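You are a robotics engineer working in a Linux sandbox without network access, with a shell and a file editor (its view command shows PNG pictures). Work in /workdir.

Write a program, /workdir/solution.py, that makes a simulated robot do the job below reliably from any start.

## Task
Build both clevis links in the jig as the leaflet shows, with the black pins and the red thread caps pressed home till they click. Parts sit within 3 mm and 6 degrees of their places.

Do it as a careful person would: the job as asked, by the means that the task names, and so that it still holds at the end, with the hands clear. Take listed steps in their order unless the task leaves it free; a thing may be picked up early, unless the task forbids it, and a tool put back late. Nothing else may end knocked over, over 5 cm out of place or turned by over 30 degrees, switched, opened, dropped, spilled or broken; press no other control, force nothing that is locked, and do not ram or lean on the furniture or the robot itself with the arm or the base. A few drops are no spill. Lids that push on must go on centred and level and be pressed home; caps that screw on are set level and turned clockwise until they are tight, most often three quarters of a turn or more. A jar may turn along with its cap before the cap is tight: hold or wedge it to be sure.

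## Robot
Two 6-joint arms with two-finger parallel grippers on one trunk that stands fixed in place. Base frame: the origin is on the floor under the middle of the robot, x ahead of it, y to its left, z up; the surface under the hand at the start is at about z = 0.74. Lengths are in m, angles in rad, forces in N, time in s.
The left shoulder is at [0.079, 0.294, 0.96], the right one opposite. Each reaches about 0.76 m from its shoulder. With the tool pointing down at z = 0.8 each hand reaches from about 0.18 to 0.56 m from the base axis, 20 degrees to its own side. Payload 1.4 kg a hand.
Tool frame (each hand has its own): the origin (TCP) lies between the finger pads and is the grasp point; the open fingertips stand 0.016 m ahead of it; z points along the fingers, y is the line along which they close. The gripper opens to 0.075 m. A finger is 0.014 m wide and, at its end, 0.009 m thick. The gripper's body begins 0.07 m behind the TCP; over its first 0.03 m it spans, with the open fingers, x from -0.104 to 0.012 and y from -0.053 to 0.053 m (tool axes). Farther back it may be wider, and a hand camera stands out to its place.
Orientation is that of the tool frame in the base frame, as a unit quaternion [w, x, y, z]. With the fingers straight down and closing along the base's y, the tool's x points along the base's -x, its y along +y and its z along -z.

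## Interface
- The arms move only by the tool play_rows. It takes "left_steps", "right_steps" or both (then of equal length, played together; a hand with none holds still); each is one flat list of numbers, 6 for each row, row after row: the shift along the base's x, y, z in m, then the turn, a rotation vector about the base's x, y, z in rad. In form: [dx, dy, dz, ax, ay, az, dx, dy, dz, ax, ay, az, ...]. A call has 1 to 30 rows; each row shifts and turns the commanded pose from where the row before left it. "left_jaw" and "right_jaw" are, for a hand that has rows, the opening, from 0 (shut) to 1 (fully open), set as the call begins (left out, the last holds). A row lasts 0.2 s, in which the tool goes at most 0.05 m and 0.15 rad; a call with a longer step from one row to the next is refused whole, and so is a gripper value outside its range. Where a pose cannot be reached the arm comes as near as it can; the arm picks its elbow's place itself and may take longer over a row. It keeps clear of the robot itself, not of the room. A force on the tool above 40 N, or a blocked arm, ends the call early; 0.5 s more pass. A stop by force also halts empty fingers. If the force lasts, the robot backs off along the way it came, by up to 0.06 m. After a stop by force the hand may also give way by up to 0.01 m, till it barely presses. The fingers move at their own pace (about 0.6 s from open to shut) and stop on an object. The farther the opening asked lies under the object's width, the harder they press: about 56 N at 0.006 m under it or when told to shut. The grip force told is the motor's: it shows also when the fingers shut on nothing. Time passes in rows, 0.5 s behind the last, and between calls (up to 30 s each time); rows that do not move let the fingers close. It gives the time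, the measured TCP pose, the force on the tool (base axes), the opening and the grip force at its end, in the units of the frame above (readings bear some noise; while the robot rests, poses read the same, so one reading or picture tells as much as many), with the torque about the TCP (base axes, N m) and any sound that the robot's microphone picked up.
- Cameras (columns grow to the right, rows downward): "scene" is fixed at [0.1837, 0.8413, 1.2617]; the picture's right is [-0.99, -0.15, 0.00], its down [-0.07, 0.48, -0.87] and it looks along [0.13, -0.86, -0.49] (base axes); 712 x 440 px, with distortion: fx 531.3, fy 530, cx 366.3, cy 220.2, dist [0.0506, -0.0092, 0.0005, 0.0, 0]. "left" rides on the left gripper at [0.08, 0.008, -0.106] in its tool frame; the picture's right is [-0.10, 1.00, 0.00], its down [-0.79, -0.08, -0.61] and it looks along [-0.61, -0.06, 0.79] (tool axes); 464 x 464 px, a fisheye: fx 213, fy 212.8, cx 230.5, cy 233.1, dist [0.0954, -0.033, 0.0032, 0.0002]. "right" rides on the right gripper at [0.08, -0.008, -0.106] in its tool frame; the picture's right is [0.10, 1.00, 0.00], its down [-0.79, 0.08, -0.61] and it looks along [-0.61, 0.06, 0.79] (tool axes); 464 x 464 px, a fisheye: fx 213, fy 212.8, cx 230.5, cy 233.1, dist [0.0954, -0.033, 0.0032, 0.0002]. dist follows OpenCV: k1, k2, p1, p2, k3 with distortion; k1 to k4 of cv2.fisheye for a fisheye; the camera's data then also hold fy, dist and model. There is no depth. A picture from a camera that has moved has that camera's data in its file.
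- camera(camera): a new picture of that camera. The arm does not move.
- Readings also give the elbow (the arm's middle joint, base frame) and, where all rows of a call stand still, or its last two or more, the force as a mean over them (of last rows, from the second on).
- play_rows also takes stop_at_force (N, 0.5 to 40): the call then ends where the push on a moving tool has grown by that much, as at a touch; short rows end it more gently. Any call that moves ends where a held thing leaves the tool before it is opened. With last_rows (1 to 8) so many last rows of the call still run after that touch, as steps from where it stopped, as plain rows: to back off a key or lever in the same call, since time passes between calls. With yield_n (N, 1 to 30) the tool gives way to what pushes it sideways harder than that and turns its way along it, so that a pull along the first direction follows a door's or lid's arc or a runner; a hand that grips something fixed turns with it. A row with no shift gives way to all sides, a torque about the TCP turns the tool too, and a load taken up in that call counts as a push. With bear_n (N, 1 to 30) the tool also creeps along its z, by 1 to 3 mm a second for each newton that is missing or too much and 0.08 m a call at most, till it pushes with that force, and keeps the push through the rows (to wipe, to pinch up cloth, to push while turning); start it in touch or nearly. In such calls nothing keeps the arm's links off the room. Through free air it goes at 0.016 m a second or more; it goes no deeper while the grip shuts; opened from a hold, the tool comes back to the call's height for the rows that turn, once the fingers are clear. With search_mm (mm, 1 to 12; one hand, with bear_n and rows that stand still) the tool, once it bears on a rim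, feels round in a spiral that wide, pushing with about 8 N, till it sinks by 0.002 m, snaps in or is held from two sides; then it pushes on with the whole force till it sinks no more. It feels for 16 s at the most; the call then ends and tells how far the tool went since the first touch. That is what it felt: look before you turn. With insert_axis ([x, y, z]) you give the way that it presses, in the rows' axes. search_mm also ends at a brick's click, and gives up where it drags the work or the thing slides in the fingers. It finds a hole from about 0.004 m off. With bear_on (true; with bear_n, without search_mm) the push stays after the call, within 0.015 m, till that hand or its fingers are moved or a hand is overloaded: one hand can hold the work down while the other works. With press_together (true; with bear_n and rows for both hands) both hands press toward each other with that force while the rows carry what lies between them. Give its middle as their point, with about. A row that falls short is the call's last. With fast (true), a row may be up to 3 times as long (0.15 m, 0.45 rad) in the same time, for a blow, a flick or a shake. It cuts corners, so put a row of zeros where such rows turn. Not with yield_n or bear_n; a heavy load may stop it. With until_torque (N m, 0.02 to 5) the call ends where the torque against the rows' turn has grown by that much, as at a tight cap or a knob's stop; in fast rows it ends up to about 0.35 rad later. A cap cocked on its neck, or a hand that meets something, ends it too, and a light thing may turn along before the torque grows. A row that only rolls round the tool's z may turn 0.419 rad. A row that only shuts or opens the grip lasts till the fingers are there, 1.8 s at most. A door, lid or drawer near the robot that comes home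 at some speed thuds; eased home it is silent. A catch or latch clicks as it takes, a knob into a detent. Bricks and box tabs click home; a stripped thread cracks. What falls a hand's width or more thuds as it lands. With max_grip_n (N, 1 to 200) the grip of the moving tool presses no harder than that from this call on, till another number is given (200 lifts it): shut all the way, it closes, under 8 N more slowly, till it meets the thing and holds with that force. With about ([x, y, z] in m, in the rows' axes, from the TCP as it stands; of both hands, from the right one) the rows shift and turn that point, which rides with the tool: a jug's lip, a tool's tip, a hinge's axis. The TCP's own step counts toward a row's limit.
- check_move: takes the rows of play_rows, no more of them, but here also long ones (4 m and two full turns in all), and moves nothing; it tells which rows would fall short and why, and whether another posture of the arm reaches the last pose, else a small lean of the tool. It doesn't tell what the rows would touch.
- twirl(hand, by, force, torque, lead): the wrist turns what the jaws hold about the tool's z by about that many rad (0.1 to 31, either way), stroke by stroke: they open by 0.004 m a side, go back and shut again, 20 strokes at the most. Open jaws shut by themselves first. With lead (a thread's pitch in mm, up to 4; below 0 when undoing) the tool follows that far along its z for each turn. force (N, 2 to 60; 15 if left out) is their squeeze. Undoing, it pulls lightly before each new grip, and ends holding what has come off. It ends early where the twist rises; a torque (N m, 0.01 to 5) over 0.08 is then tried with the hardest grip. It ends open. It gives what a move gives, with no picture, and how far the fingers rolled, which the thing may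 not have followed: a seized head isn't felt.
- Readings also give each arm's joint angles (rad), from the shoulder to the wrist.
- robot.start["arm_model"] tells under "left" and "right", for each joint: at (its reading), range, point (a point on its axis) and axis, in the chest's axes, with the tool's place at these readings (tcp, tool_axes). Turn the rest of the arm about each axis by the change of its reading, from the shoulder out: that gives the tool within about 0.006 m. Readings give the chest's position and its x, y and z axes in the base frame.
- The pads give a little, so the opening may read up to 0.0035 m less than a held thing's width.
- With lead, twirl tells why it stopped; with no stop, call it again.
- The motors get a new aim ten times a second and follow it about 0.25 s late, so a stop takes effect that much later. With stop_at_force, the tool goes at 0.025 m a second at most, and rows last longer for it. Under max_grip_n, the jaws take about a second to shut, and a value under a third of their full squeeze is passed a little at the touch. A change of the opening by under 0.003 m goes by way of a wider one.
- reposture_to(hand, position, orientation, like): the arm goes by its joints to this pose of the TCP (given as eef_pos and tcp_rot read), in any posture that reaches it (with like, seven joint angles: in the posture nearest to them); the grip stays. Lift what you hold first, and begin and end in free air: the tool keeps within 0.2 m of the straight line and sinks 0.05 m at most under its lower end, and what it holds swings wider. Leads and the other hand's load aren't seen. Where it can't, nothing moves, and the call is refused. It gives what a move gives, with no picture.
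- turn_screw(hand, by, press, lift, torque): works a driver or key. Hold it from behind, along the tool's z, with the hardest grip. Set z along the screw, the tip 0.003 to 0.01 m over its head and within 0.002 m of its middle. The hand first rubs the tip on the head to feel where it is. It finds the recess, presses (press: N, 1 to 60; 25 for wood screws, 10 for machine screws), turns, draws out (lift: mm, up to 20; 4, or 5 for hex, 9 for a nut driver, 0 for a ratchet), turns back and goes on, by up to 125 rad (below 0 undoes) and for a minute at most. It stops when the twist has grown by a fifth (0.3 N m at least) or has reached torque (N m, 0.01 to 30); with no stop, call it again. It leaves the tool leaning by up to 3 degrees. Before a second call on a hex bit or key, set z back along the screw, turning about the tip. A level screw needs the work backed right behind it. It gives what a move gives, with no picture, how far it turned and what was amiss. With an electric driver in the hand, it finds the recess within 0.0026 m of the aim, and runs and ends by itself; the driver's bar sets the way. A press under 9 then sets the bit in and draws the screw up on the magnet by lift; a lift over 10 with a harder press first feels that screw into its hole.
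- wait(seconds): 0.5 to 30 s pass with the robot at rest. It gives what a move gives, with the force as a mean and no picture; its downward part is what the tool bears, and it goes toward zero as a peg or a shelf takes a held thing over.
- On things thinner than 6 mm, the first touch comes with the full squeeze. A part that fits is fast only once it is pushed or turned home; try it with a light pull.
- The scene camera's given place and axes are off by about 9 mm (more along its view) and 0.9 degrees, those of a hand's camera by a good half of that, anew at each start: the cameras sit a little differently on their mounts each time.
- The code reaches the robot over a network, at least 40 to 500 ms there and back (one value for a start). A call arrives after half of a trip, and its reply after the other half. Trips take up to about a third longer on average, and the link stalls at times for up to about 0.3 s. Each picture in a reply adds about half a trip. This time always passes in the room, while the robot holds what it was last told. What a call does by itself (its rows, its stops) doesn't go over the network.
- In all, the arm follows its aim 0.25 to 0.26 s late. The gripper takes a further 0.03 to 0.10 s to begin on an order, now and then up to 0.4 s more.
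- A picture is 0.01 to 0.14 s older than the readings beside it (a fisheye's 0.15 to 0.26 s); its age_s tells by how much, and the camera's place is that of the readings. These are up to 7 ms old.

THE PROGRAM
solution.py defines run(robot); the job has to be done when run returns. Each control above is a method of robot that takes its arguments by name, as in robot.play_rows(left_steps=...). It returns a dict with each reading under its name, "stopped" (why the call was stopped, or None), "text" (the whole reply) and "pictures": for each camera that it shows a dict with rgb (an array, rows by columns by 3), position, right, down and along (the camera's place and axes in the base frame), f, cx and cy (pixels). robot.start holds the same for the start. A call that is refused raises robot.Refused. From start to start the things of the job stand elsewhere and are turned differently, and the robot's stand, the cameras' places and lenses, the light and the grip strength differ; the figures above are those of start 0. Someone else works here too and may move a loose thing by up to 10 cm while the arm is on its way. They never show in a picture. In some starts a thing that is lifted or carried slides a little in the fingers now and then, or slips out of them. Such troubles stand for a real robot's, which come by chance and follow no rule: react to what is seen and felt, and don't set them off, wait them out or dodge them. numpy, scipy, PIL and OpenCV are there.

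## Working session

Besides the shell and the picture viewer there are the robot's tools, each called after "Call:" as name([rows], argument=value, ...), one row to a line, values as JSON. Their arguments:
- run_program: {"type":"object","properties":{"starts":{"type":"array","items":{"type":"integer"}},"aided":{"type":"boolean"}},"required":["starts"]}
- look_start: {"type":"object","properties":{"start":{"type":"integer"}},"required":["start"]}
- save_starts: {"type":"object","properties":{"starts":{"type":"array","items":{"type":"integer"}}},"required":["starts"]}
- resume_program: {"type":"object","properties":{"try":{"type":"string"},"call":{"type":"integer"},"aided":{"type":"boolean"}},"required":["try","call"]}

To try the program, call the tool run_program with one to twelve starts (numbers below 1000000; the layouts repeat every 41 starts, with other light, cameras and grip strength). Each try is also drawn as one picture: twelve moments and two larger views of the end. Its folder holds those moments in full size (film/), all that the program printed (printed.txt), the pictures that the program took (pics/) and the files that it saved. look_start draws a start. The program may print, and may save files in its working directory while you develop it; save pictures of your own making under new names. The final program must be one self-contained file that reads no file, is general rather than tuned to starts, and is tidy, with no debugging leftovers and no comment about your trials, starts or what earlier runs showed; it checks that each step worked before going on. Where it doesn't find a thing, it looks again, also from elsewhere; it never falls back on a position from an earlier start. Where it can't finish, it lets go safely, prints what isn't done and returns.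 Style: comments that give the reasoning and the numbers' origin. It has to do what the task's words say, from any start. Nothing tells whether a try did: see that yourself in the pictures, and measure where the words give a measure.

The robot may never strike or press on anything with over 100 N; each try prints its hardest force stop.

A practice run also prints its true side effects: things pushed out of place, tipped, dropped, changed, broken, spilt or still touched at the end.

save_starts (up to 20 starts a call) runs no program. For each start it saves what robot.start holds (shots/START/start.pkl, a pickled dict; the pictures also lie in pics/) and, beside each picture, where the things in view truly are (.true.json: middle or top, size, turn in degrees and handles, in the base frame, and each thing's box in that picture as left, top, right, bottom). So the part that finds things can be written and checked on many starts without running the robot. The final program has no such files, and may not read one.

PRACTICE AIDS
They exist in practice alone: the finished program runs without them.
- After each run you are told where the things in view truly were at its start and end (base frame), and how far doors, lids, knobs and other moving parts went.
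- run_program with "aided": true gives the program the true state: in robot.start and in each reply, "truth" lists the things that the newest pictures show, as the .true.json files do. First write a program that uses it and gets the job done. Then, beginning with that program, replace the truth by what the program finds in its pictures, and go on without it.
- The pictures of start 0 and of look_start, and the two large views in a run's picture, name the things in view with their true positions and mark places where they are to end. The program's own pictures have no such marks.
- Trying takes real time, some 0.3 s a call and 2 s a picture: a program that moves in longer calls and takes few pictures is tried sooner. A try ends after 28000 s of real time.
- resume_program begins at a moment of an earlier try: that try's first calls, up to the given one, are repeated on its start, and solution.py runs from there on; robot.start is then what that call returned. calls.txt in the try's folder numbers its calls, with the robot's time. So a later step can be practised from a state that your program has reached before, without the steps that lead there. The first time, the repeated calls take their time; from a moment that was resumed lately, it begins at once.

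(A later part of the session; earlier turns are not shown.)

Call:
run_program(starts=[166,184,168,169,171,179,186,187,193,194,159,162], aided=true)

```text
start 166: the program ran to its end; ended at 1773 s after 657 calls; force stops 3, the hardest at 40 N; side effects: link long on the floor; picture: runs/027_start166/film.png
truly, at the start (base frame, m): blue link bar middle [0.528, 0.045, 0.745], turned -174.0 degrees; bronze bush middle [0.292, -0.278, 0.745], turned -74.0 degrees; steel clevis fork middle [0.283, 0.37, 0.752], turned 127.0 degrees; bronze bush middle [0.379, -0.148, 0.745], turned -114.0 degrees; steel clevis fork middle [0.364, 0.351, 0.752], turned 110.0 degrees; green link bar middle [0.515, 0.199, 0.745], turned 14.0 degrees; bronze bush middle [0.548, -0.296, 0.745], turned -159.0 degrees; steel clevis fork middle [0.462, 0.282, 0.752], turned 106.0 degrees; bronze bush middle [0.408, -0.238, 0.745], turned -17.0 degrees; steel clevis fork middle [0.57, 0.33, 0.752], turned 69.0 degrees; black lock pin middle [0.421, -0.012, 0.761], turned -46.0 degrees; red thread cap middle [0.487, -0.08, 0.754], turned -90.0 degrees; black lock pin middle [0.346, -0.276, 0.761], turned -128.0 degrees; red thread cap middle [0.487, -0.12, 0.754], turned -90.0 degrees; black lock pin middle [0.386, 0.039, 0.761], turned -38.0 degrees; red thread cap middle [0.487, -0.16, 0.754], turned -90.0 degrees
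truly, at the end (base frame, m): blue link bar middle [-0.002, 0.499, 0.005], turned 40.0 degrees; bronze bush middle [0.292, -0.278, 0.745], turned -74.0 degrees; steel clevis fork middle [0.305, 0.03, 0.764], turned -90.0 degrees; bronze bush middle [0.304, 0.052, 0.764], turned 126.0 degrees; steel clevis fork middle [0.318, 0.351, 0.752], turned 68.0 degrees; green link bar middle [0.305, 0.1, 0.763], turned -90.0 degrees; bronze bush middle [0.548, -0.296, 0.745], turned -159.0 degrees; steel clevis fork middle [0.305, 0.171, 0.764], turned 90.0 degrees; steel clevis fork middle [0.61, 0.385, 0.752], turned 141.0 degrees; black lock pin middle [0.305, 0.148, 0.768], turned 43.0 degrees; red thread cap middle [0.487, -0.08, 0.754], turned -90.0 degrees; black lock pin middle [0.346, -0.276, 0.761], turned -128.0 degrees; red thread cap middle [0.487, -0.12, 0.754], turned -90.0 degrees; black lock pin middle [0.369, 0.054, 0.761], turned 20.0 degrees; red thread cap middle [0.487, -0.16, 0.754], turned -90.0 degrees; black lock pin middle [0.517, -0.003, 0.761], turned 163.0 degrees
ABORT
undone 12 bad 11 wall 3843

start 184: the program ran to its end; ended at 1519 s after 828 calls; force stops 0; side effects: none; picture: runs/027_start184/film.png
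truly, at the start (base frame, m): blue link bar middle [0.451, 0.407, 0.745], turned 20.0 degrees; bronze bush middle [0.553, -0.3, 0.745], turned -39.0 degrees; steel clevis fork middle [0.351, 0.291, 0.752], turned 111.0 degrees; bronze bush middle [0.373, -0.272, 0.745], turned 176.0 degrees; steel clevis fork middle [0.438, 0.274, 0.752], turned 92.0 degrees; green link bar middle [0.634, 0.012, 0.745], turned 91.0 degrees; bronze bush middle [0.664, -0.221, 0.745], turned 132.0 degrees; steel clevis fork middle [0.499, 0.26, 0.752], turned 82.0 degrees; bronze bush middle [0.438, -0.249, 0.745], turned 163.0 degrees; steel clevis fork middle [0.58, 0.198, 0.752], turned 84.0 degrees; black lock pin middle [0.552, 0.123, 0.761], turned 20.0 degrees; red thread cap middle [0.552, -0.108, 0.754], turned -97.0 degrees; black lock pin middle [0.4, -0.176, 0.761], turned 83.0 degrees; red thread cap middle [0.547, -0.148, 0.754], turned -97.0 degrees; black lock pin middle [0.648, -0.035, 0.754], turned -91.0 degrees; red thread cap middle [0.542, -0.187, 0.754], turned -97.0 degrees
truly, at the end (base frame, m): blue link bar middle [0.435, 0.05, 0.763], turned -90.0 degrees; steel clevis fork middle [0.355, -0.021, 0.764], turned -82.0 degrees; steel clevis fork middle [0.355, 0.121, 0.764], turned 90.0 degrees; green link bar middle [0.355, 0.05, 0.763], turned 90.0 degrees; steel clevis fork middle [0.435, -0.033, 0.764], turned -91.0 degrees; steel clevis fork middle [0.435, 0.132, 0.764], turned 90.0 degrees; black lock pin middle [0.435, 0.11, 0.768], turned 180.0 degrees; red thread cap middle [0.435, -0.062, 0.764], turned -180.0 degrees; black lock pin middle [0.355, 0.098, 0.768], turned -58.0 degrees; red thread cap middle [0.355, -0.049, 0.764], turned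 0.0 degrees; black lock pin middle [0.435, -0.01, 0.768], turned -74.0 degrees; red thread cap middle [0.356, 0.149, 0.764], turned 180.0 degrees; black lock pin middle [0.355, 0.002, 0.768], turned 133.0 degrees; red thread cap middle [0.435, 0.161, 0.764], turned 180.0 degrees
undone 0 bad 2 wall 3154

start 168: the program ran to its end; ended at 1908 s after 1020 calls; force stops 0; side effects: none; picture: runs/027_start168/film.png
truly, at the start (base frame, m): blue link bar middle [0.553, 0.014, 0.745], turned 89.0 degrees; bronze bush middle [0.506, -0.006, 0.745], turned -47.0 degrees; steel clevis fork middle [0.316, 0.271, 0.752], turned 83.0 degrees; bronze bush middle [0.731, -0.31, 0.745], turned 47.0 degrees; steel clevis fork middle [0.435, 0.273, 0.752], turned 111.0 degrees; green link bar middle [0.563, 0.171, 0.745], turned 178.0 degrees; bronze bush middle [0.323, -0.172, 0.745], turned 65.0 degrees; steel clevis fork middle [0.492, 0.245, 0.752], turned 86.0 degrees; bronze bush middle [0.292, -0.125, 0.745], turned 28.0 degrees; steel clevis fork middle [0.589, 0.279, 0.752], turned 48.0 degrees; black lock pin middle [0.664, 0.248, 0.761], turned 101.0 degrees; red thread cap middle [0.504, -0.125, 0.754], turned -80.0 degrees; black lock pin middle [0.613, 0.128, 0.761], turned 39.0 degrees; red thread cap middle [0.512, -0.164, 0.754], turned -80.0 degrees; black lock pin middle [0.629, -0.02, 0.761], turned -141.0 degrees; red thread cap middle [0.519, -0.204, 0.754], turned -80.0 degrees
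truly, at the end (base frame, m): blue link bar middle [0.435, 0.05, 0.763], turned 90.0 degrees; steel clevis fork middle [0.435, -0.033, 0.764], turned -90.0 degrees; steel clevis fork middle [0.435, 0.132, 0.764], turned 88.0 degrees; green link bar middle [0.355, 0.05, 0.763], turned 90.0 degrees; steel clevis fork middle [0.355, 0.121, 0.764], turned 91.0 degrees; steel clevis fork middle [0.355, -0.022, 0.764], turned -89.0 degrees; black lock pin middle [0.355, 0.002, 0.768], turned 8.0 degrees; red thread cap middle [0.435, -0.061, 0.764], turned 0.0 degrees; black lock pin middle [0.435, -0.01, 0.768], turned -2.0 degrees; red thread cap middle [0.354, 0.149, 0.764], turned -178.0 degrees; black lock pin middle [0.435, 0.11, 0.768], turned 148.0 degrees; red thread cap middle [0.436, 0.16, 0.764], turned 179.0 degrees; black lock pin middle [0.355, 0.098, 0.768], turned 123.0 degrees; red thread cap middle [0.356, -0.05, 0.764], turned 1.0 degrees
undone 0 bad 5 wall 3735

start 169: the program ran to its end; ended at 1707 s after 853 calls; force stops 0; side effects: none; picture: runs/027_start169/film.png
truly, at the start (base frame, m): blue link bar middle [0.531, 0.017, 0.745], turned -90.0 degrees; bronze bush middle [0.484, -0.19, 0.745], turned -5.0 degrees; steel clevis fork middle [0.355, 0.228, 0.752], turned 117.0 degrees; bronze bush middle [0.586, -0.088, 0.745], turned -99.0 degrees; steel clevis fork middle [0.427, 0.233, 0.752], turned 79.0 degrees; green link bar middle [0.639, 0.095, 0.745], turned 118.0 degrees; bronze bush middle [0.66, -0.159, 0.745], turned -60.0 degrees; steel clevis fork middle [0.499, 0.22, 0.752], turned 99.0 degrees; bronze bush middle [0.352, -0.266, 0.745], turned 159.0 degrees; steel clevis fork middle [0.56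, 0.225, 0.752], turned 89.0 degrees; black lock pin middle [0.747, -0.29, 0.761], turned -112.0 degrees; red thread cap middle [0.542, -0.167, 0.754], turned -92.0 degrees; black lock pin middle [0.473, -0.035, 0.761], turned -153.0 degrees; red thread cap middle [0.54, -0.207, 0.754], turned -92.0 degrees; black lock pin middle [0.558, -0.354, 0.761], turned -50.0 degrees; red thread cap middle [0.539, -0.247, 0.754], turned -92.0 degrees
truly, at the end (base frame, m): blue link bar middle [0.435, 0.0, 0.763], turned -90.0 degrees; steel clevis fork middle [0.355, 0.071, 0.764], turned 91.0 degrees; steel clevis fork middle [0.435, -0.083, 0.764], turned -89.0 degrees; green link bar middle [0.355, 0.0, 0.763], turned 90.0 degrees; steel clevis fork middle [0.435, 0.082, 0.764], turned 91.0 degrees; steel clevis fork middle [0.355, -0.071, 0.764], turned -96.0 degrees; black lock pin middle [0.435, 0.06, 0.768], turned 117.0 degrees; red thread cap middle [0.436, -0.112, 0.764], turned 1.0 degrees; black lock pin middle [0.355, -0.048, 0.768], turned 168.0 degrees; red thread cap middle [0.355, -0.099, 0.764], turned -1.0 degrees; black lock pin middle [0.435, -0.06, 0.768], turned -139.0 degrees; red thread cap middle [0.434, 0.11, 0.764], turned -179.0 degrees; black lock pin middle [0.355, 0.048, 0.768], turned -45.0 degrees; red thread cap middle [0.354, 0.099, 0.764], turned -179.0 degrees; wooden pin board middle [0.568, -0.227, 0.755], turned -92.0 degrees
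undone 0 bad 2 wall 3410

start 171: the program ran to its end; ended at 1447 s after 746 calls; force stops 0; side effects: none; picture: runs/027_start171/film.png
truly, at the start (base frame, m): blue link bar middle [0.5, -0.053, 0.745], turned -87.0 degrees; bronze bush middle [0.373, -0.239, 0.745], turned -162.0 degrees; steel clevis fork middle [0.251, 0.204, 0.752], turned 99.0 degrees; bronze bush middle [0.484, -0.391, 0.745], turned -144.0 degrees; steel clevis fork middle [0.487, 0.121, 0.752], turned 76.0 degrees; green link bar middle [0.555, 0.222, 0.745], turned -93.0 degrees; bronze bush middle [0.548, 0.083, 0.745], turned 111.0 degrees; steel clevis fork middle [0.311, 0.278, 0.752], turned 79.0 degrees; bronze bush middle [0.53, -0.36, 0.745], turned 52.0 degrees; steel clevis fork middle [0.42, 0.311, 0.752], turned 55.0 degrees; black lock pin middle [0.321, -0.37, 0.761], turned -62.0 degrees; red thread cap middle [0.487, -0.18, 0.754], turned -90.0 degrees; black lock pin middle [0.301, -0.186, 0.761], turned -24.0 degrees; red thread cap middle [0.487, -0.22, 0.754], turned -90.0 degrees; black lock pin middle [0.563, 0.002, 0.761], turned 105.0 degrees; red thread cap middle [0.487, -0.26, 0.754], turned -90.0 degrees
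truly, at the end (base frame, m): blue link bar middle [0.385, 0.0, 0.763], turned -90.0 degrees; steel clevis fork middle [0.385, -0.083, 0.764], turned -90.0 degrees; steel clevis fork middle [0.385, 0.082, 0.764], turned 93.0 degrees; green link bar middle [0.305, 0.0, 0.763], turned 90.0 degrees; steel clevis fork middle [0.305, 0.07, 0.764], turned 90.0 degrees; steel clevis fork middle [0.305, -0.071, 0.764], turned -84.0 degrees; black lock pin middle [0.305, -0.048, 0.768], turned -40.0 degrees; red thread cap middle [0.385, -0.111, 0.764], turned 0.0 degrees; black lock pin middle [0.305, 0.048, 0.768], turned 34.0 degrees; red thread cap middle [0.305, 0.099, 0.764], turned 180.0 degrees; black lock pin middle [0.385, 0.06, 0.768], turned 107.0 degrees; red thread cap middle [0.384, 0.11, 0.764], turned -178.0 degrees; black lock pin middle [0.385, -0.06, 0.768], turned 84.0 degrees; red thread cap middle [0.305, -0.1, 0.764], turned 0.0 degrees; wooden pin board middle [0.515, -0.24, 0.755], turned -90.0 degrees; green air hose middle [0.455, 0.565, 0.743]
undone 0 bad 2 wall 2955

start 179: the program ran to its end; ended at 1617 s after 881 calls; force stops 1, the hardest at 40 N; side effects: none; picture: runs/027_start179/film.png
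truly, at the start (base frame, m): blue link bar middle [0.486, 0.024, 0.745], turned -137.0 degrees; bronze bush middle [0.397, -0.179, 0.745], turned 52.0 degrees; steel clevis fork middle [0.334, 0.242, 0.752], turned 86.0 degrees; bronze bush middle [0.279, -0.18, 0.745], turned 41.0 degrees; steel clevis fork middle [0.39, 0.241, 0.752], turned 80.0 degrees; green link bar middle [0.505, 0.124, 0.745], turned -1.0 degrees; bronze bush middle [0.475, -0.084, 0.745], turned 120.0 degrees; steel clevis fork middle [0.454, 0.25, 0.752], turned 90.0 degrees; bronze bush middle [0.393, -0.299, 0.745], turned -59.0 degrees; steel clevis fork middle [0.625, 0.15, 0.752], turned 122.0 degrees; black lock pin middle [0.454, -0.414, 0.761], turned -34.0 degrees; red thread cap middle [0.459, -0.186, 0.754], turned -93.0 degrees; black lock pin middle [0.349, -0.204, 0.761], turned -89.0 degrees; red thread cap middle [0.457, -0.226, 0.754], turned -93.0 degrees; black lock pin middle [0.593, 0.043, 0.761], turned 139.0 degrees; red thread cap middle [0.455, -0.266, 0.754], turned -93.0 degrees
truly, at the end (base frame, m): blue link bar middle [0.385, 0.0, 0.763], turned -90.0 degrees; steel clevis fork middle [0.385, 0.083, 0.764], turned 90.0 degrees; steel clevis fork middle [0.305, -0.071, 0.764], turned -90.0 degrees; green link bar middle [0.305, 0.0, 0.763], turned -90.0 degrees; steel clevis fork middle [0.305, 0.07, 0.764], turned 90.0 degrees; steel clevis fork middle [0.385, -0.083, 0.764], turned -90.0 degrees; black lock pin middle [0.305, -0.048, 0.768], turned -44.0 degrees; red thread cap middle [0.386, 0.111, 0.764], turned 179.0 degrees; black lock pin middle [0.305, 0.048, 0.768], turned 0.0 degrees; red thread cap middle [0.305, 0.099, 0.764], turned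 -180.0 degrees; black lock pin middle [0.385, -0.06, 0.768], turned -14.0 degrees; red thread cap middle [0.386, -0.112, 0.764], turned 1.0 degrees; black lock pin middle [0.385, 0.06, 0.768], turned 76.0 degrees; red thread cap middle [0.305, -0.099, 0.764], turned 0.0 degrees; wooden pin board middle [0.484, -0.248, 0.755], turned -93.0 degrees; green air hose middle [0.455, 0.565, 0.743]
undone 0 bad 6 wall 3392

start 186: the program ran to its end; ended at 2061 s after 551 calls; force stops 0; side effects: none; picture: runs/027_start186/film.png
truly, at the start (base frame, m): blue link bar middle [0.552, 0.084, 0.745], turned 8.0 degrees; bronze bush middle [0.523, -0.072, 0.745], turned -7.0 degrees; steel clevis fork middle [0.277, 0.321, 0.752], turned 93.0 degrees; bronze bush middle [0.473, 0.032, 0.745], turned -97.0 degrees; steel clevis fork middle [0.346, 0.325, 0.752], turned 80.0 degrees; green link bar middle [0.559, 0.187, 0.745], turned 173.0 degrees; bronze bush middle [0.434, 0.103, 0.745], turned -154.0 degrees; steel clevis fork middle [0.451, 0.331, 0.752], turned 72.0 degrees; bronze bush middle [0.535, 0.002, 0.745], turned 63.0 degrees; steel clevis fork middle [0.532, 0.314, 0.752], turned 90.0 degrees; black lock pin middle [0.52, -0.307, 0.761], turned 97.0 degrees; red thread cap middle [0.487, -0.13, 0.754], turned -90.0 degrees; black lock pin middle [0.538, 0.097, 0.761], turned -152.0 degrees; red thread cap middle [0.487, -0.17, 0.754], turned -90.0 degrees; black lock pin middle [0.356, -0.315, 0.761], turned 7.0 degrees; red thread cap middle [0.487, -0.21, 0.754], turned -90.0 degrees
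truly, at the end (base frame, m): blue link bar middle [0.385, 0.05, 0.763], turned 89.0 degrees; bronze bush middle [0.306, 0.099, 0.764], turned -171.0 degrees; steel clevis fork middle [0.277, 0.321, 0.752], turned 93.0 degrees; bronze bush middle [0.392, 0.031, 0.776], turned 63.0 degrees; steel clevis fork middle [0.346, 0.325, 0.752], turned 80.0 degrees; green link bar middle [0.305, 0.05, 0.763], turned 89.0 degrees; bronze bush middle [0.304, 0.003, 0.764], turned 113.0 degrees; steel clevis fork middle [0.451, 0.331, 0.752], turned 72.0 degrees; bronze bush middle [0.386, 0.11, 0.764], turned 157.0 degrees; steel clevis fork middle [0.532, 0.314, 0.752], turned 90.0 degrees; black lock pin middle [0.52, -0.307, 0.761], turned 97.0 degrees; red thread cap middle [0.487, -0.13, 0.754], turned -90.0 degrees; black lock pin middle [0.536, 0.089, 0.748], turned -170.0 degrees; red thread cap middle [0.487, -0.17, 0.754], turned -90.0 degrees; black lock pin middle [0.356, -0.315, 0.761], turned 7.0 degrees; red thread cap middle [0.487, -0.21, 0.754], turned -90.0 degrees
ABORT
undone 13 bad 11 wall 4579

start 187: the program ran to its end; ended at 2083 s after 923 calls; force stops 0; side effects: none; picture: runs/027_start187/film.png
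truly, at the start (base frame, m): blue link bar middle [0.565, 0.239, 0.745], turned 177.0 degrees; bronze bush middle [0.518, 0.179, 0.745], turned 25.0 degrees; steel clevis fork middle [0.322, 0.408, 0.752], turned 62.0 degrees; bronze bush middle [0.288, -0.025, 0.745], turned -142.0 degrees; steel clevis fork middle [0.401, 0.39, 0.752], turned 90.0 degrees; green link bar middle [0.543, 0.076, 0.745], turned -109.0 degrees; bronze bush middle [0.413, -0.124, 0.745], turned -75.0 degrees; steel clevis fork middle [0.454, 0.398, 0.752], turned 108.0 degrees; bronze bush middle [0.471, 0.13, 0.745], turned -142.0 degrees; steel clevis fork middle [0.517, 0.322, 0.752], turned 102.0 degrees; black lock pin middle [0.609, 0.003, 0.761], turned 122.0 degrees; red thread cap middle [0.486, -0.043, 0.754], turned -93.0 degrees; black lock pin middle [0.439, -0.281, 0.761], turned -53.0 degrees; red thread cap middle [0.484, -0.083, 0.754], turned -93.0 degrees; black lock pin middle [0.613, -0.169, 0.761], turned 156.0 degrees; red thread cap middle [0.482, -0.123, 0.754], turned -93.0 degrees
truly, at the end (base frame, m): blue link bar middle [0.385, 0.15, 0.763], turned 90.0 degrees; steel clevis fork middle [0.385, 0.233, 0.764], turned 89.0 degrees; steel clevis fork middle [0.305, 0.079, 0.764], turned -82.0 degrees; green link bar middle [0.305, 0.15, 0.763], turned 90.0 degrees; steel clevis fork middle [0.305, 0.22, 0.764], turned 90.0 degrees; steel clevis fork middle [0.385, 0.067, 0.764], turned -90.0 degrees; black lock pin middle [0.385, 0.21, 0.768], turned -39.0 degrees; red thread cap middle [0.305, 0.249, 0.764], turned -180.0 degrees; black lock pin middle [0.305, 0.102, 0.768], turned -145.0 degrees; red thread cap middle [0.385, 0.142, 0.779], turned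 35.0 degrees; black lock pin middle [0.385, 0.09, 0.768], turned -154.0 degrees; red thread cap middle [0.305, 0.05, 0.764], turned 0.0 degrees; black lock pin middle [0.305, 0.198, 0.768], turned -176.0 degrees; red thread cap middle [0.385, 0.039, 0.764], turned 0.0 degrees
ABORT
undone 1 bad 11 wall 4535

start 193: the program ran to its end; ended at 1538 s after 673 calls; force stops 0; side effects: none; picture: runs/027_start193/film.png
truly, at the start (base frame, m): blue link bar middle [0.466, 0.141, 0.745], turned 122.0 degrees; bronze bush middle [0.593, -0.015, 0.745], turned -147.0 degrees; steel clevis fork middle [0.295, 0.293, 0.752], turned 96.0 degrees; bronze bush middle [0.382, -0.069, 0.745], turned 91.0 degrees; steel clevis fork middle [0.384, 0.329, 0.752], turned 96.0 degrees; green link bar middle [0.597, 0.101, 0.745], turned 129.0 degrees; bronze bush middle [0.459, -0.229, 0.745], turned 131.0 degrees; steel clevis fork middle [0.443, 0.291, 0.752], turned 103.0 degrees; bronze bush middle [0.498, -0.31, 0.745], turned -52.0 degrees; steel clevis fork middle [0.534, 0.355, 0.752], turned 58.0 degrees; black lock pin middle [0.261, -0.089, 0.761], turned 176.0 degrees; red thread cap middle [0.469, -0.049, 0.754], turned -91.0 degrees; black lock pin middle [0.513, 0.268, 0.761], turned -118.0 degrees; red thread cap middle [0.468, -0.089, 0.754], turned -91.0 degrees; black lock pin middle [0.542, -0.274, 0.761], turned -61.0 degrees; red thread cap middle [0.468, -0.129, 0.754], turned -91.0 degrees
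truly, at the end (base frame, m): blue link bar middle [0.385, 0.1, 0.763], turned 89.0 degrees; steel clevis fork middle [0.306, 0.171, 0.764], turned 90.0 degrees; bronze bush middle [0.401, 0.145, 0.772], turned 172.0 degrees; steel clevis fork middle [0.385, 0.181, 0.764], turned 92.0 degrees; green link bar middle [0.305, 0.1, 0.763], turned 90.0 degrees; steel clevis fork middle [0.385, 0.017, 0.764], turned -91.0 degrees; steel clevis fork middle [0.305, 0.029, 0.764], turned -88.0 degrees; black lock pin middle [0.384, 0.04, 0.768], turned -165.0 degrees; red thread cap middle [0.469, -0.049, 0.754], turned -91.0 degrees; black lock pin middle [0.305, 0.148, 0.768], turned 80.0 degrees; red thread cap middle [0.468, -0.089, 0.754], turned -91.0 degrees; black lock pin middle [0.472, -0.136, 0.764], turned -148.0 degrees; red thread cap middle [0.468, -0.129, 0.754], turned -91.0 degrees; black lock pin middle [0.305, 0.052, 0.768], turned -84.0 degrees; red thread cap middle [0.467, -0.169, 0.754], turned -91.0 degrees
ABORT
undone 5 bad 11 wall 3296

start 194: the program ran to its end; ended at 1828 s after 797 calls; force stops 0; side effects: none; picture: runs/027_start194/film.png
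truly, at the start (base frame, m): blue link bar middle [0.537, 0.211, 0.745], turned -42.0 degrees; bronze bush middle [0.508, 0.104, 0.745], turned -178.0 degrees; steel clevis fork middle [0.305, 0.405, 0.752], turned 113.0 degrees; bronze bush middle [0.32, -0.074, 0.745], turned -145.0 degrees; steel clevis fork middle [0.376, 0.356, 0.752], turned 111.0 degrees; green link bar middle [0.483, 0.322, 0.745], turned -13.0 degrees; bronze bush middle [0.562, 0.111, 0.745], turned -148.0 degrees; steel clevis fork middle [0.399, 0.452, 0.752], turned 109.0 degrees; bronze bush middle [0.354, -0.03, 0.745], turned 44.0 degrees; steel clevis fork middle [0.544, 0.417, 0.752], turned 60.0 degrees; black lock pin middle [0.592, -0.265, 0.761], turned -96.0 degrees; red thread cap middle [0.537, 0.0, 0.754], turned -95.0 degrees; black lock pin middle [0.256, 0.003, 0.761], turned -122.0 degrees; red thread cap middle [0.534, -0.04, 0.754], turned -95.0 degrees; black lock pin middle [0.417, -0.02, 0.761], turned 159.0 degrees; red thread cap middle [0.531, -0.08, 0.754], turned -95.0 degrees
truly, at the end (base frame, m): blue link bar middle [0.385, 0.15, 0.763], turned -90.0 degrees; steel clevis fork middle [0.385, 0.067, 0.764], turned 90.0 degrees; steel clevis fork middle [0.385, 0.232, 0.764], turned 89.0 degrees; green link bar middle [0.305, 0.15, 0.763], turned -90.0 degrees; steel clevis fork middle [0.305, 0.22, 0.764], turned 94.0 degrees; steel clevis fork middle [0.305, 0.079, 0.764], turned -81.0 degrees; black lock pin middle [0.385, 0.09, 0.768], turned -43.0 degrees; red thread cap middle [0.386, 0.261, 0.764], turned 179.0 degrees; black lock pin middle [0.305, 0.102, 0.768], turned -172.0 degrees; red thread cap middle [0.306, 0.248, 0.764], turned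 179.0 degrees; black lock pin middle [0.305, 0.198, 0.768], turned -26.0 degrees; red thread cap middle [0.386, 0.039, 0.764], turned 0.0 degrees; black lock pin middle [0.385, 0.21, 0.768], turned 29.0 degrees; red thread cap middle [0.305, 0.051, 0.764], turned 1.0 degrees
undone 0 bad 3 wall 3262

start 159: the program ran to its end; ended at 1993 s after 878 calls; force stops 0; side effects: none; picture: runs/027_start159/film.png
truly, at the start (base frame, m): blue link bar middle [0.481, 0.139, 0.745], turned 108.0 degrees; bronze bush middle [0.483, -0.332, 0.745], turned 156.0 degrees; steel clevis fork middle [0.231, 0.314, 0.752], turned 77.0 degrees; bronze bush middle [0.424, -0.346, 0.745], turned -7.0 degrees; steel clevis fork middle [0.337, 0.245, 0.752], turned 87.0 degrees; green link bar middle [0.395, 0.383, 0.745], turned 140.0 degrees; bronze bush middle [0.589, -0.143, 0.745], turned 32.0 degrees; steel clevis fork middle [0.406, 0.241, 0.752], turned 72.0 degrees; bronze bush middle [0.445, -0.063, 0.745], turned 27.0 degrees; steel clevis fork middle [0.522, 0.29, 0.752], turned 118.0 degrees; black lock pin middle [0.489, -0.044, 0.761], turned -114.0 degrees; red thread cap middle [0.437, -0.13, 0.754], turned -90.0 degrees; black lock pin middle [0.274, -0.265, 0.761], turned 152.0 degrees; red thread cap middle [0.437, -0.17, 0.754], turned -90.0 degrees; black lock pin middle [0.562, -0.045, 0.761], turned -164.0 degrees; red thread cap middle [0.437, -0.21, 0.754], turned -90.0 degrees
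truly, at the end (base frame, m): blue link bar middle [0.335, 0.05, 0.763], turned 90.0 degrees; steel clevis fork middle [0.255, -0.021, 0.764], turned -90.0 degrees; steel clevis fork middle [0.335, 0.132, 0.764], turned 90.0 degrees; green link bar middle [0.255, 0.05, 0.763], turned 90.0 degrees; steel clevis fork middle [0.335, -0.033, 0.764], turned -90.0 degrees; steel clevis fork middle [0.255, 0.12, 0.764], turned 90.0 degrees; black lock pin middle [0.255, 0.002, 0.768], turned 8.0 degrees; red thread cap middle [0.255, 0.149, 0.764], turned -180.0 degrees; black lock pin middle [0.335, -0.01, 0.768], turned 112.0 degrees; red thread cap middle [0.335, 0.16, 0.764], turned 180.0 degrees; black lock pin middle [0.335, 0.11, 0.768], turned -74.0 degrees; red thread cap middle [0.256, -0.049, 0.764], turned 0.0 degrees; black lock pin middle [0.255, 0.098, 0.768], turned -89.0 degrees; red thread cap middle [0.335, -0.061, 0.764], turned 0.0 degrees; wooden pin board middle [0.465, -0.189, 0.755], turned -90.0 degrees
undone 0 bad 8 wall 3832

start 162: the program ran to its end; ended at 1290 s after 688 calls; force stops 0; side effects: none; picture: runs/027_start162/film.png
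truly, at the start (base frame, m): blue link bar middle [0.604, 0.222, 0.745], turned -87.0 degrees; bronze bush middle [0.541, -0.387, 0.745], turned -13.0 degrees; steel clevis fork middle [0.292, 0.322, 0.752], turned 127.0 degrees; bronze bush middle [0.443, -0.03, 0.745], turned 148.0 degrees; steel clevis fork middle [0.382, 0.273, 0.752], turned 119.0 degrees; green link bar middle [0.504, 0.18, 0.745], turned -44.0 degrees; bronze bush middle [0.597, -0.085, 0.745], turned -166.0 degrees; steel clevis fork middle [0.446, 0.314, 0.752], turned 77.0 degrees; bronze bush middle [0.259, -0.225, 0.745], turned 162.0 degrees; steel clevis fork middle [0.514, 0.29, 0.752], turned 83.0 degrees; black lock pin middle [0.544, -0.075, 0.761], turned 48.0 degrees; red thread cap middle [0.469, -0.148, 0.754], turned -98.0 degrees; black lock pin middle [0.324, -0.384, 0.761], turned 86.0 degrees; red thread cap middle [0.463, -0.188, 0.754], turned -98.0 degrees; black lock pin middle [0.508, 0.041, 0.761], turned 26.0 degrees; red thread cap middle [0.457, -0.228, 0.754], turned -98.0 degrees
truly, at the end (base frame, m): blue link bar middle [0.385, 0.05, 0.763], turned 90.0 degrees; steel clevis fork middle [0.385, 0.132, 0.764], turned 90.0 degrees; steel clevis fork middle [0.385, -0.033, 0.764], turned -89.0 degrees; green link bar middle [0.305, 0.05, 0.763], turned -90.0 degrees; steel clevis fork middle [0.305, 0.12, 0.764], turned 90.0 degrees; steel clevis fork middle [0.305, -0.021, 0.764], turned -90.0 degrees; black lock pin middle [0.385, -0.01, 0.768], turned 8.0 degrees; red thread cap middle [0.306, 0.149, 0.764], turned 180.0 degrees; black lock pin middle [0.305, 0.098, 0.768], turned -173.0 degrees; red thread cap middle [0.385, 0.161, 0.764], turned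 180.0 degrees; black lock pin middle [0.385, 0.11, 0.768], turned 116.0 degrees; red thread cap middle [0.304, -0.049, 0.764], turned 0.0 degrees; black lock pin middle [0.305, 0.002, 0.768], turned -95.0 degrees; red thread cap middle [0.386, -0.061, 0.764], turned 1.0 degrees; wooden pin board middle [0.488, -0.211, 0.755], turned -98.0 degrees
undone 0 bad 2 wall 2318
```

```bash
cd /workdir
for s in 166 186 187 193; do echo "== $s"; grep -E "MOVE|TROUBLE|DROP|STUCK|KNOCKED|REPLAN|HOME" runs/027_start$s/log.txt | grep -v "TEXT" | awk '{if ($3=="HOME") {printf "H "} else print}' | cut -c1-150 | head -60; done
```

```text
== 166
  30   40 MOVE ('pin', 'blue', 1) right cost 4.1 w17 [0.39 0.04 0.76] 120/1/-1  via [ 0.41 -0.09 0.76]
  32   74 REPLAN
  38   89 MOVE ('blue', 'blue', 0) left cost 1.1 w18 [0.53 0.05 0.74] 7/-1/22  direct
 131  251 TROUBLE the left arm was stopped: stopped in row 10 (left hand): the force on the tool passed its limit at 40 N (the readings are from after
 142  280 MOVE ('blue', 'blue', 0) left cost 0.5 w18 [0.4 0.1 0.76] -3/2/-2  direct
 144  289 REPLAN
 150  307 NO MOVE blue [('blue', 'blue', 0)] []
 161  346 TROUBLE again the left arm was stopped: stopped in row 4 (left hand): the held thing left the tool; the commanded pose is now the measured o
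 198  487 TROUBLE again the left arm was stopped: stopped in row 3 (left hand): the force on the tool passed its limit at 40 N (the readings are from 
 251  710 NO MOVE blue [('blue', 'blue', 0)] []
 303  968 NO MOVE blue [('blue', 'blue', 0)] []
 353 1218 MOVE ('green', 'green', 0) left cost 0.0 w18 [0.52 0.21 0.74] 6/1/-1  direct
 363 1243 TROUBLE the fingers do not get down to the green
 368 1249 MOVE ('green', 'green', 0) left cost 0.3 w18 [0.52 0.21 0.74] 2/0/0  direct
 377 1269 TROUBLE the left arm was stopped: stopped in row 6 (left hand): the force on the tool passed its limit at 40 N (the readings are from after 
 382 1276 MOVE ('green', 'green', 0) left cost 0.0 w18 [0.5 0.23 0.74] -10/0/0  direct
 392 1303 TROUBLE the fingers do not get down to the green
 397 1309 MOVE ('green', 'green', 0) left cost 0.6 w18 [0.5 0.23 0.74] -10/0/11  direct
H  424 1360 MOVE ('bush', 'green', -1) right cost 0.3 w20 [ 0.38 -0.14 0.75] 90/0/0  direct
H  486 1462 MOVE ('bush', 'green', 1) right cost 0.0 w20 [ 0.41 -0.24 0.75] 110/0/0  direct
H  529 1531 MOVE ('fork', 'green', 1) left cost 0.3 w24 [0.49 0.37 0.75] -6/-1/1  direct
H  563 1592 MOVE ('fork', 'green', -1) left cost 0.4 w24 [0.29 0.35 0.75] 121/-1/8  direct
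H  595 1652 MOVE ('pin', 'green', 1) left cost 0.0 w17 [ 0.42 -0.01 0.76] -70/0/1  direct
H  624 1700 MOVE ('pin', 'green', -1) right cost 0.3 w17 [ 0.35 -0.28 0.76] 30/0/0  direct
 633 1718 TROUBLE the fingers do not get down to the pin
 638 1724 MOVE ('pin', 'green', -1) right cost 0.4 w17 [ 0.52 -0. 0.76] -80/0/-10  direct
 648 1750 TROUBLE the fingers do not get down to the pin
== 186
  30   40 MOVE ('blue', 'blue', 0) left cost 2.1 w25 [0.55 0.09 0.74] -137/0/0  direct
H   58  114 MOVE ('green', 'green', 0) left cost 0.1 w18 [0.56 0.19 0.74] -7/0/10  direct
H   81  151 MOVE ('bush', 'green', -1) left cost 0.0 w20 [0.43 0.1 0.75] -10/0/0  direct
H  114  202 MOVE ('bush', 'green', 1) left cost 0.0 w20 [0.47 0.03 0.75] 20/0/0  direct
 128  230 DROP bush [0.4 0.05 0.84] -90/0/50
 130  232 TROUBLE dropped by the test
 141  258 MOVE ('bush', 'green', 1) left cost 0.4 w20 [0.53 0. 0.75] -150/0/-10  direct
 143  265 REPLAN
 145  271 MOVE ('bush', 'green', 1) right cost 0.3 w20 [ 0.52 -0.07 0.75] 120/0/0  direct
 148  284 REPLAN
 150  292 MOVE ('bush', 'green', 1) right cost 0.0 w20 [ 0.53 -0.07 0.75] 120/0/0  direct
H  183  349 MOVE ('bush', 'blue', 1) right cost 0.5 w20 [0.54 0. 0.75] 10/0/20  direct
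H  222  409 NO MOVE bush [('bush', 'blue', -1)] []
 255  558 MOVE ('bush', 'blue', -1) left cost 9.2 w20 [0.43 0.05 0.75] -4/0/-5  via [0.38 0.24 0.75]
 257  581 REPLAN
 263  597 NO MOVE bush [('bush', 'blue', -1)] []
 295  733 MOVE ('bush', 'blue', -1) left cost 9.2 w20 [0.43 0.05 0.75] -3/0/-5  via [0.38 0.24 0.75]
 297  757 REPLAN
 303  773 NO MOVE bush [('bush', 'blue', -1)] []
 335  944 MOVE ('bush', 'blue', -1) left cost 9.2 w20 [0.43 0.05 0.75] -1/0/-5  via [0.38 0.24 0.75]
 337  969 REPLAN
 343  988 NO MOVE bush [('bush', 'blue', -1)] []
 375 1176 MOVE ('bush', 'blue', -1) left cost 9.2 w20 [0.43 0.05 0.75] -12/0/-5  via [0.38 0.24 0.75]
 377 1207 REPLAN
 383 1225 NO MOVE bush [('bush', 'blue', -1)] []
 415 1398 MOVE ('bush', 'blue', -1) left cost 9.2 w20 [0.43 0.05 0.75] -2/0/-5  via [0.38 0.24 0.75]
 417 1424 REPLAN
 423 1439 NO MOVE bush [('bush', 'blue', -1)] []
 455 1590 MOVE ('bush', 'blue', -1) left cost 9.5 w15 [0.43 0.05 0.75] -15/0/-5  via [0.38 0.24 0.75]
 457 1612 REPLAN
 463 1628 NO MOVE bush [('bush', 'blue', -1)] []
 495 1787 MOVE ('bush', 'blue', -1) left cost 9.5 w15 [0.43 0.05 0.75] -15/0/-5  via [0.38 0.24 0.75]
 497 1813 REPLAN
 503 1828 NO MOVE bush [('bush', 'blue', -1)] []
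 535 1995 MOVE ('bush', 'blue', -1) left cost 9.2 w20 [0.43 0.05 0.75] -1/0/-5  via [0.38 0.24 0.75]
 537 2020 REPLAN
 543 2035 NO MOVE bush [('bush', 'blue', -1)] []
 547 2047 NO MOVE bush [('bush', 'blue', -1)] []
== 187
  30   41 MOVE ('blue', 'blue', 0) left cost 0.1 w18 [0.56 0.24 0.74] -3/0/10  direct
H   55  109 MOVE ('green', 'green', 0) left cost 0.3 w18 [0.54 0.08 0.74] 71/0/0  direct
H   78  149 MOVE ('bush', 'green', 1) left cost 0.0 w20 [ 0.29 -0.03 0.75] -20/0/0  direct
H  113  201 MOVE ('bush', 'green', -1) right cost 0.3 w20 [ 0.41 -0.12 0.75] 20/0/0  direct
H  141  243 MOVE ('bush', 'blue', -1) left cost 0.3 w20 [0.47 0.13 0.75] 20/0/0  direct
 154  267 DROP bush [0.43 0.12 0.84] -30/0/50
 156  269 TROUBLE dropped by the test
 161  275 MOVE ('bush', 'blue', 1) left cost 0.0 w20 [0.52 0.18 0.75] 80/0/0  direct
H  191  324 MOVE ('bush', 'blue', -1) left cost 0.3 w20 [0.51 0.08 0.75] -100/0/0  direct
H  226  377 MOVE ('fork', 'green', -1) left cost 0.0 w24 [0.4 0.37 0.75] 91/0/0  direct
H  261  445 MOVE ('fork', 'green', 1) left cost 0.0 w24 [0.46 0.38 0.75] -72/0/1  direct
H  292  495 MOVE ('fork', 'blue', 1) left cost 0.0 w24 [0.31 0.39 0.75] 63/0/0  direct
H  325  550 MOVE ('fork', 'blue', -1) left cost 0.0 w24 [0.52 0.3 0.75] 102/1/0  direct
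H  359  611 MOVE ('pin', 'green', 1) left cost 0.1 w17 [0.57 0.17 0.76] -120/0/0  direct
H  387  658 MOVE ('pin', 'green', -1) right cost 0.3 w17 [ 0.44 -0.28 0.76] 50/0/-1  direct
H  414  700 MOVE ('pin', 'blue', -1) right cost 1.0 w17 [ 0.62 -0.17 0.76] -110/0/-20  direct
H  447  755 MOVE ('pin', 'blue', 1) left cost 4.5 w17 [0.61 0. 0.76] -30/0/30  direct
 450  763 REPLAN
 450  763 MOVE ('pin', 'blue', 1) left cost 5.4 w17 [0.61 0. 0.76] 0/0/37  via [ 0.41 -0.04 0.76]
 467  800 MOVE ('pin', 'blue', 1) left cost 0.2 w17 [ 0.41 -0.04 0.76] 40/0/-10  direct
H  512  880 MOVE ('cap', 'green', -1) right cost 1.9 w16 [ 0.48 -0.12 0.76] -2/0/12  direct
H  552  950 MOVE ('cap', 'green', 1) left cost 3.3 w16 [ 0.48 -0.08 0.76] -3/0/22  direct
 569  985 DROP cap [0.38 0.11 0.84] 60/0/-20
 571  988 TROUBLE dropped by the test
 576  994 MOVE ('cap', 'green', 1) left cost 2.8 w16 [ 0.49 -0.04 0.76] -3/0/22  direct
H  607 1046 MOVE ('cap', 'blue', -1) right cost 1.8 w16 [ 0.48 -0.16 0.76] -3/0/12  direct
H  639 1099 MOVE ('cap', 'blue', 1) left cost 1.4 w16 [0.45 0.15 0.75] -84/0/0  direct
 642 1108 REPLAN
 648 1125 NO MOVE cap [('cap', 'blue', 1)] []
 703 1274 NO MOVE cap [('cap', 'blue', 1)] []
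 742 1384 MOVE ('cap', 'blue', 1) right cost 14.2 w16 [0.43 0.14 0.75] 10/0/30  via [ 0.41 -0.04 0.75]
 744 1416 REPLAN
 751 1434 NO MOVE cap [('cap', 'blue', 1)] []
 771 1487 MOVE ('cap', 'blue', 1) left cost 9.7 w16 [0.44 0.14 0.75] 40/0/-30  via [ 0.41 -0.04 0.75]
 773 1519 REPLAN
 779 1539 NO MOVE cap [('cap', 'blue', 1)] []
 799 1590 MOVE ('cap', 'blue', 1) left cost 9.7 w16 [0.44 0.14 0.75] 40/0/-30  via [ 0.41 -0.04 0.75]
 801 1623 REPLAN
 807 1642 NO MOVE cap [('cap', 'blue', 1)] []
 827 1692 MOVE ('cap', 'blue', 1) left cost 10.5 w16 [0.44 0.14 0.75] 50/0/-30  via [ 0.41 -0.04 0.75]
 829 1724 REPLAN
 835 1744 NO MOVE cap [('cap', 'blue', 1)] []
 855 1798 MOVE ('cap', 'blue', 1) left cost 9.7 w16 [0.44 0.14 0.75] 40/0/-30  via [ 0.41 -0.04 0.75]
 857 1830 REPLAN
 863 1851 NO MOVE cap [('cap', 'blue', 1)] []
 883 1904 MOVE ('cap', 'blue', 1) left cost 9.7 w16 [0.44 0.14 0.75] 40/0/-30  via [ 0.41 -0.04 0.75]
 885 1938 REPLAN
 891 1961 NO MOVE cap [('cap', 'blue', 1)] []
 911 2016 MOVE ('cap', 'blue', 1) left cost 10.5 w16 [0.44 0.14 0.75] 50/0/-30  via [ 0.41 -0.04 0.75]
 913 2049 REPLAN
 919 2072 NO MOVE cap [('cap', 'blue', 1)] []
== 193
  30   45 MOVE ('blue', 'blue', 0) left cost 0.3 w18 [0.47 0.14 0.74] -58/2/1  direct
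H   57  116 MOVE ('green', 'green', 0) left cost 0.8 w18 [0.6 0.1 0.74] -51/0/20  direct
H   80  153 MOVE ('bush', 'green', 1) left cost 0.0 w20 [ 0.38 -0.07 0.75] -90/0/0  direct
  92  177 DROP bush [ 0.36 -0. 0.84] 30/0/40
  94  180 TROUBLE dropped by the test
  99  186 MOVE ('bush', 'green', -1) right cost 0.3 w20 [ 0.5 -0.31 0.75] -30/0/0  direct
H  133  248 MOVE ('bush', 'green', 1) right cost 0.1 w20 [ 0.46 -0.23 0.75] 80/0/0  direct
H  158  290 MOVE ('bush', 'blue', -1) right cost 3.2 w20 [ 0.59 -0.01 0.75] 30/0/30  via [0.47 0.03 0.75]
 180  339 MOVE ('bush', 'blue', -1) right cost 0.1 w20 [0.47 0.03 0.75] 150/0/-10  direct
H  211  390 MOVE ('bush', 'blue', 1) right cost 24.0 w15 [0.39 0.02 0.76] 120/0/50  via [ 0.38 -0.23 0.75]
 216  409 REPLAN
 218  415 MOVE ('bush', 'blue', 1) left cost 1.4 w20 [0.39 0.02 0.76] -80/0/-10  direct
 228  439 TROUBLE the fingers did not get the bush
 233  447 MOVE ('bush', 'blue', 1) right cost 27.9 w15 [0.39 0.02 0.76] 100/0/50  via [ 0.38 -0.23 0.75]
 239  473 REPLAN
 241  478 MOVE ('bush', 'blue', 1) left cost 2.6 w20 [0.39 0.02 0.76] -70/0/20  direct
 251  502 TROUBLE the fingers did not get the bush
 256  509 MOVE ('bush', 'blue', 1) left cost 2.3 w20 [0.39 0.02 0.76] -110/0/20  direct
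 261  522 REPLAN
 263  527 MOVE ('bush', 'blue', 1) left cost 3.8 w20 [0.39 0.02 0.76] -80/0/20  direct
 272  546 TROUBLE the fingers did not get the bush
 277  554 MOVE ('bush', 'blue', 1) left cost 3.1 w20 [0.39 0.02 0.76] -80/0/0  direct
 288  578 TROUBLE the fingers did not get the bush
 293  586 MOVE ('bush', 'blue', 1) left cost 4.0 w20 [0.39 0.02 0.76] -70/0/-10  direct
 368  711 STUCK ('bush', 'blue', 1) 7.36
 368  711 MOVE ('bush', 'blue', 1) left cost 19.1 w20 [0.39 0.16 0.77] 100/1/-44  direct
 370  724 REPLAN
 376  747 NO MOVE bush [('bush', 'blue', 1)] []
H  391  782 MOVE ('fork', 'green', -1) left cost 0.0 w24 [0.52 0.34 0.75] 58/0/0  direct
H  426  853 MOVE ('fork', 'green', 1) left cost 0.2 w24 [0.3 0.27 0.75] -83/0/0  direct
H  457  910 MOVE ('fork', 'blue', 1) left cost 0.0 w24 [0.45 0.27 0.75] -78/-1/1  direct
 471  934 TROUBLE the left arm was stopped: stopped in row 1 (left hand): the held thing left the tool; the commanded pose is now the measured one
 476  942 MOVE ('fork', 'blue', 1) left cost 0.0 w24 [0.39 0.31 0.75] 97/-1/0  direct
H  507 1008 MOVE ('fork', 'blue', -1) left cost 0.8 w24 [0.44 0.27 0.75] 104/2/9  direct
H  541 1074 MOVE ('pin', 'green', 1) left cost 0.0 w17 [0.51 0.27 0.76] 30/0/0  direct
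H  569 1126 MOVE ('pin', 'green', -1) right cost 0.3 w17 [ 0.4 -0.17 0.76] 50/0/0  direct
H  596 1176 MOVE ('pin', 'blue', -1) right cost 0.0 w17 [ 0.54 -0.27 0.76] -100/0/1  direct
 609 1207 DROP pin [ 0.47 -0.13 0.84] 75/0/50
 611 1210 TROUBLE dropped by the test
 624 1317 MOVE ('pin', 'blue', -1) right cost 0.0 w17 [ 0.26 -0.09 0.76] 90/0/1  direct
H  651 1393 MOVE ('pin', 'blue', 1) right cost 2.0 w37 [ 0.47 -0.14 0.76] 90/0/25 ROUGH via [ 0.38 -0.22 0.75]
 653 1400 REPLAN
 659 1459 NO MOVE pin [('pin', 'blue', 1)] []
 661 1470 MOVE ('pin', 'blue', 1) right cost 1.4 w37 [ 0.48 -0.13 0.76] -90/0/0 ROUGH via [ 0.38 -0.22 0.75]
 663 1486 REPLAN
 669 1518 NO MOVE pin [('pin', 'blue', 1)] []
```

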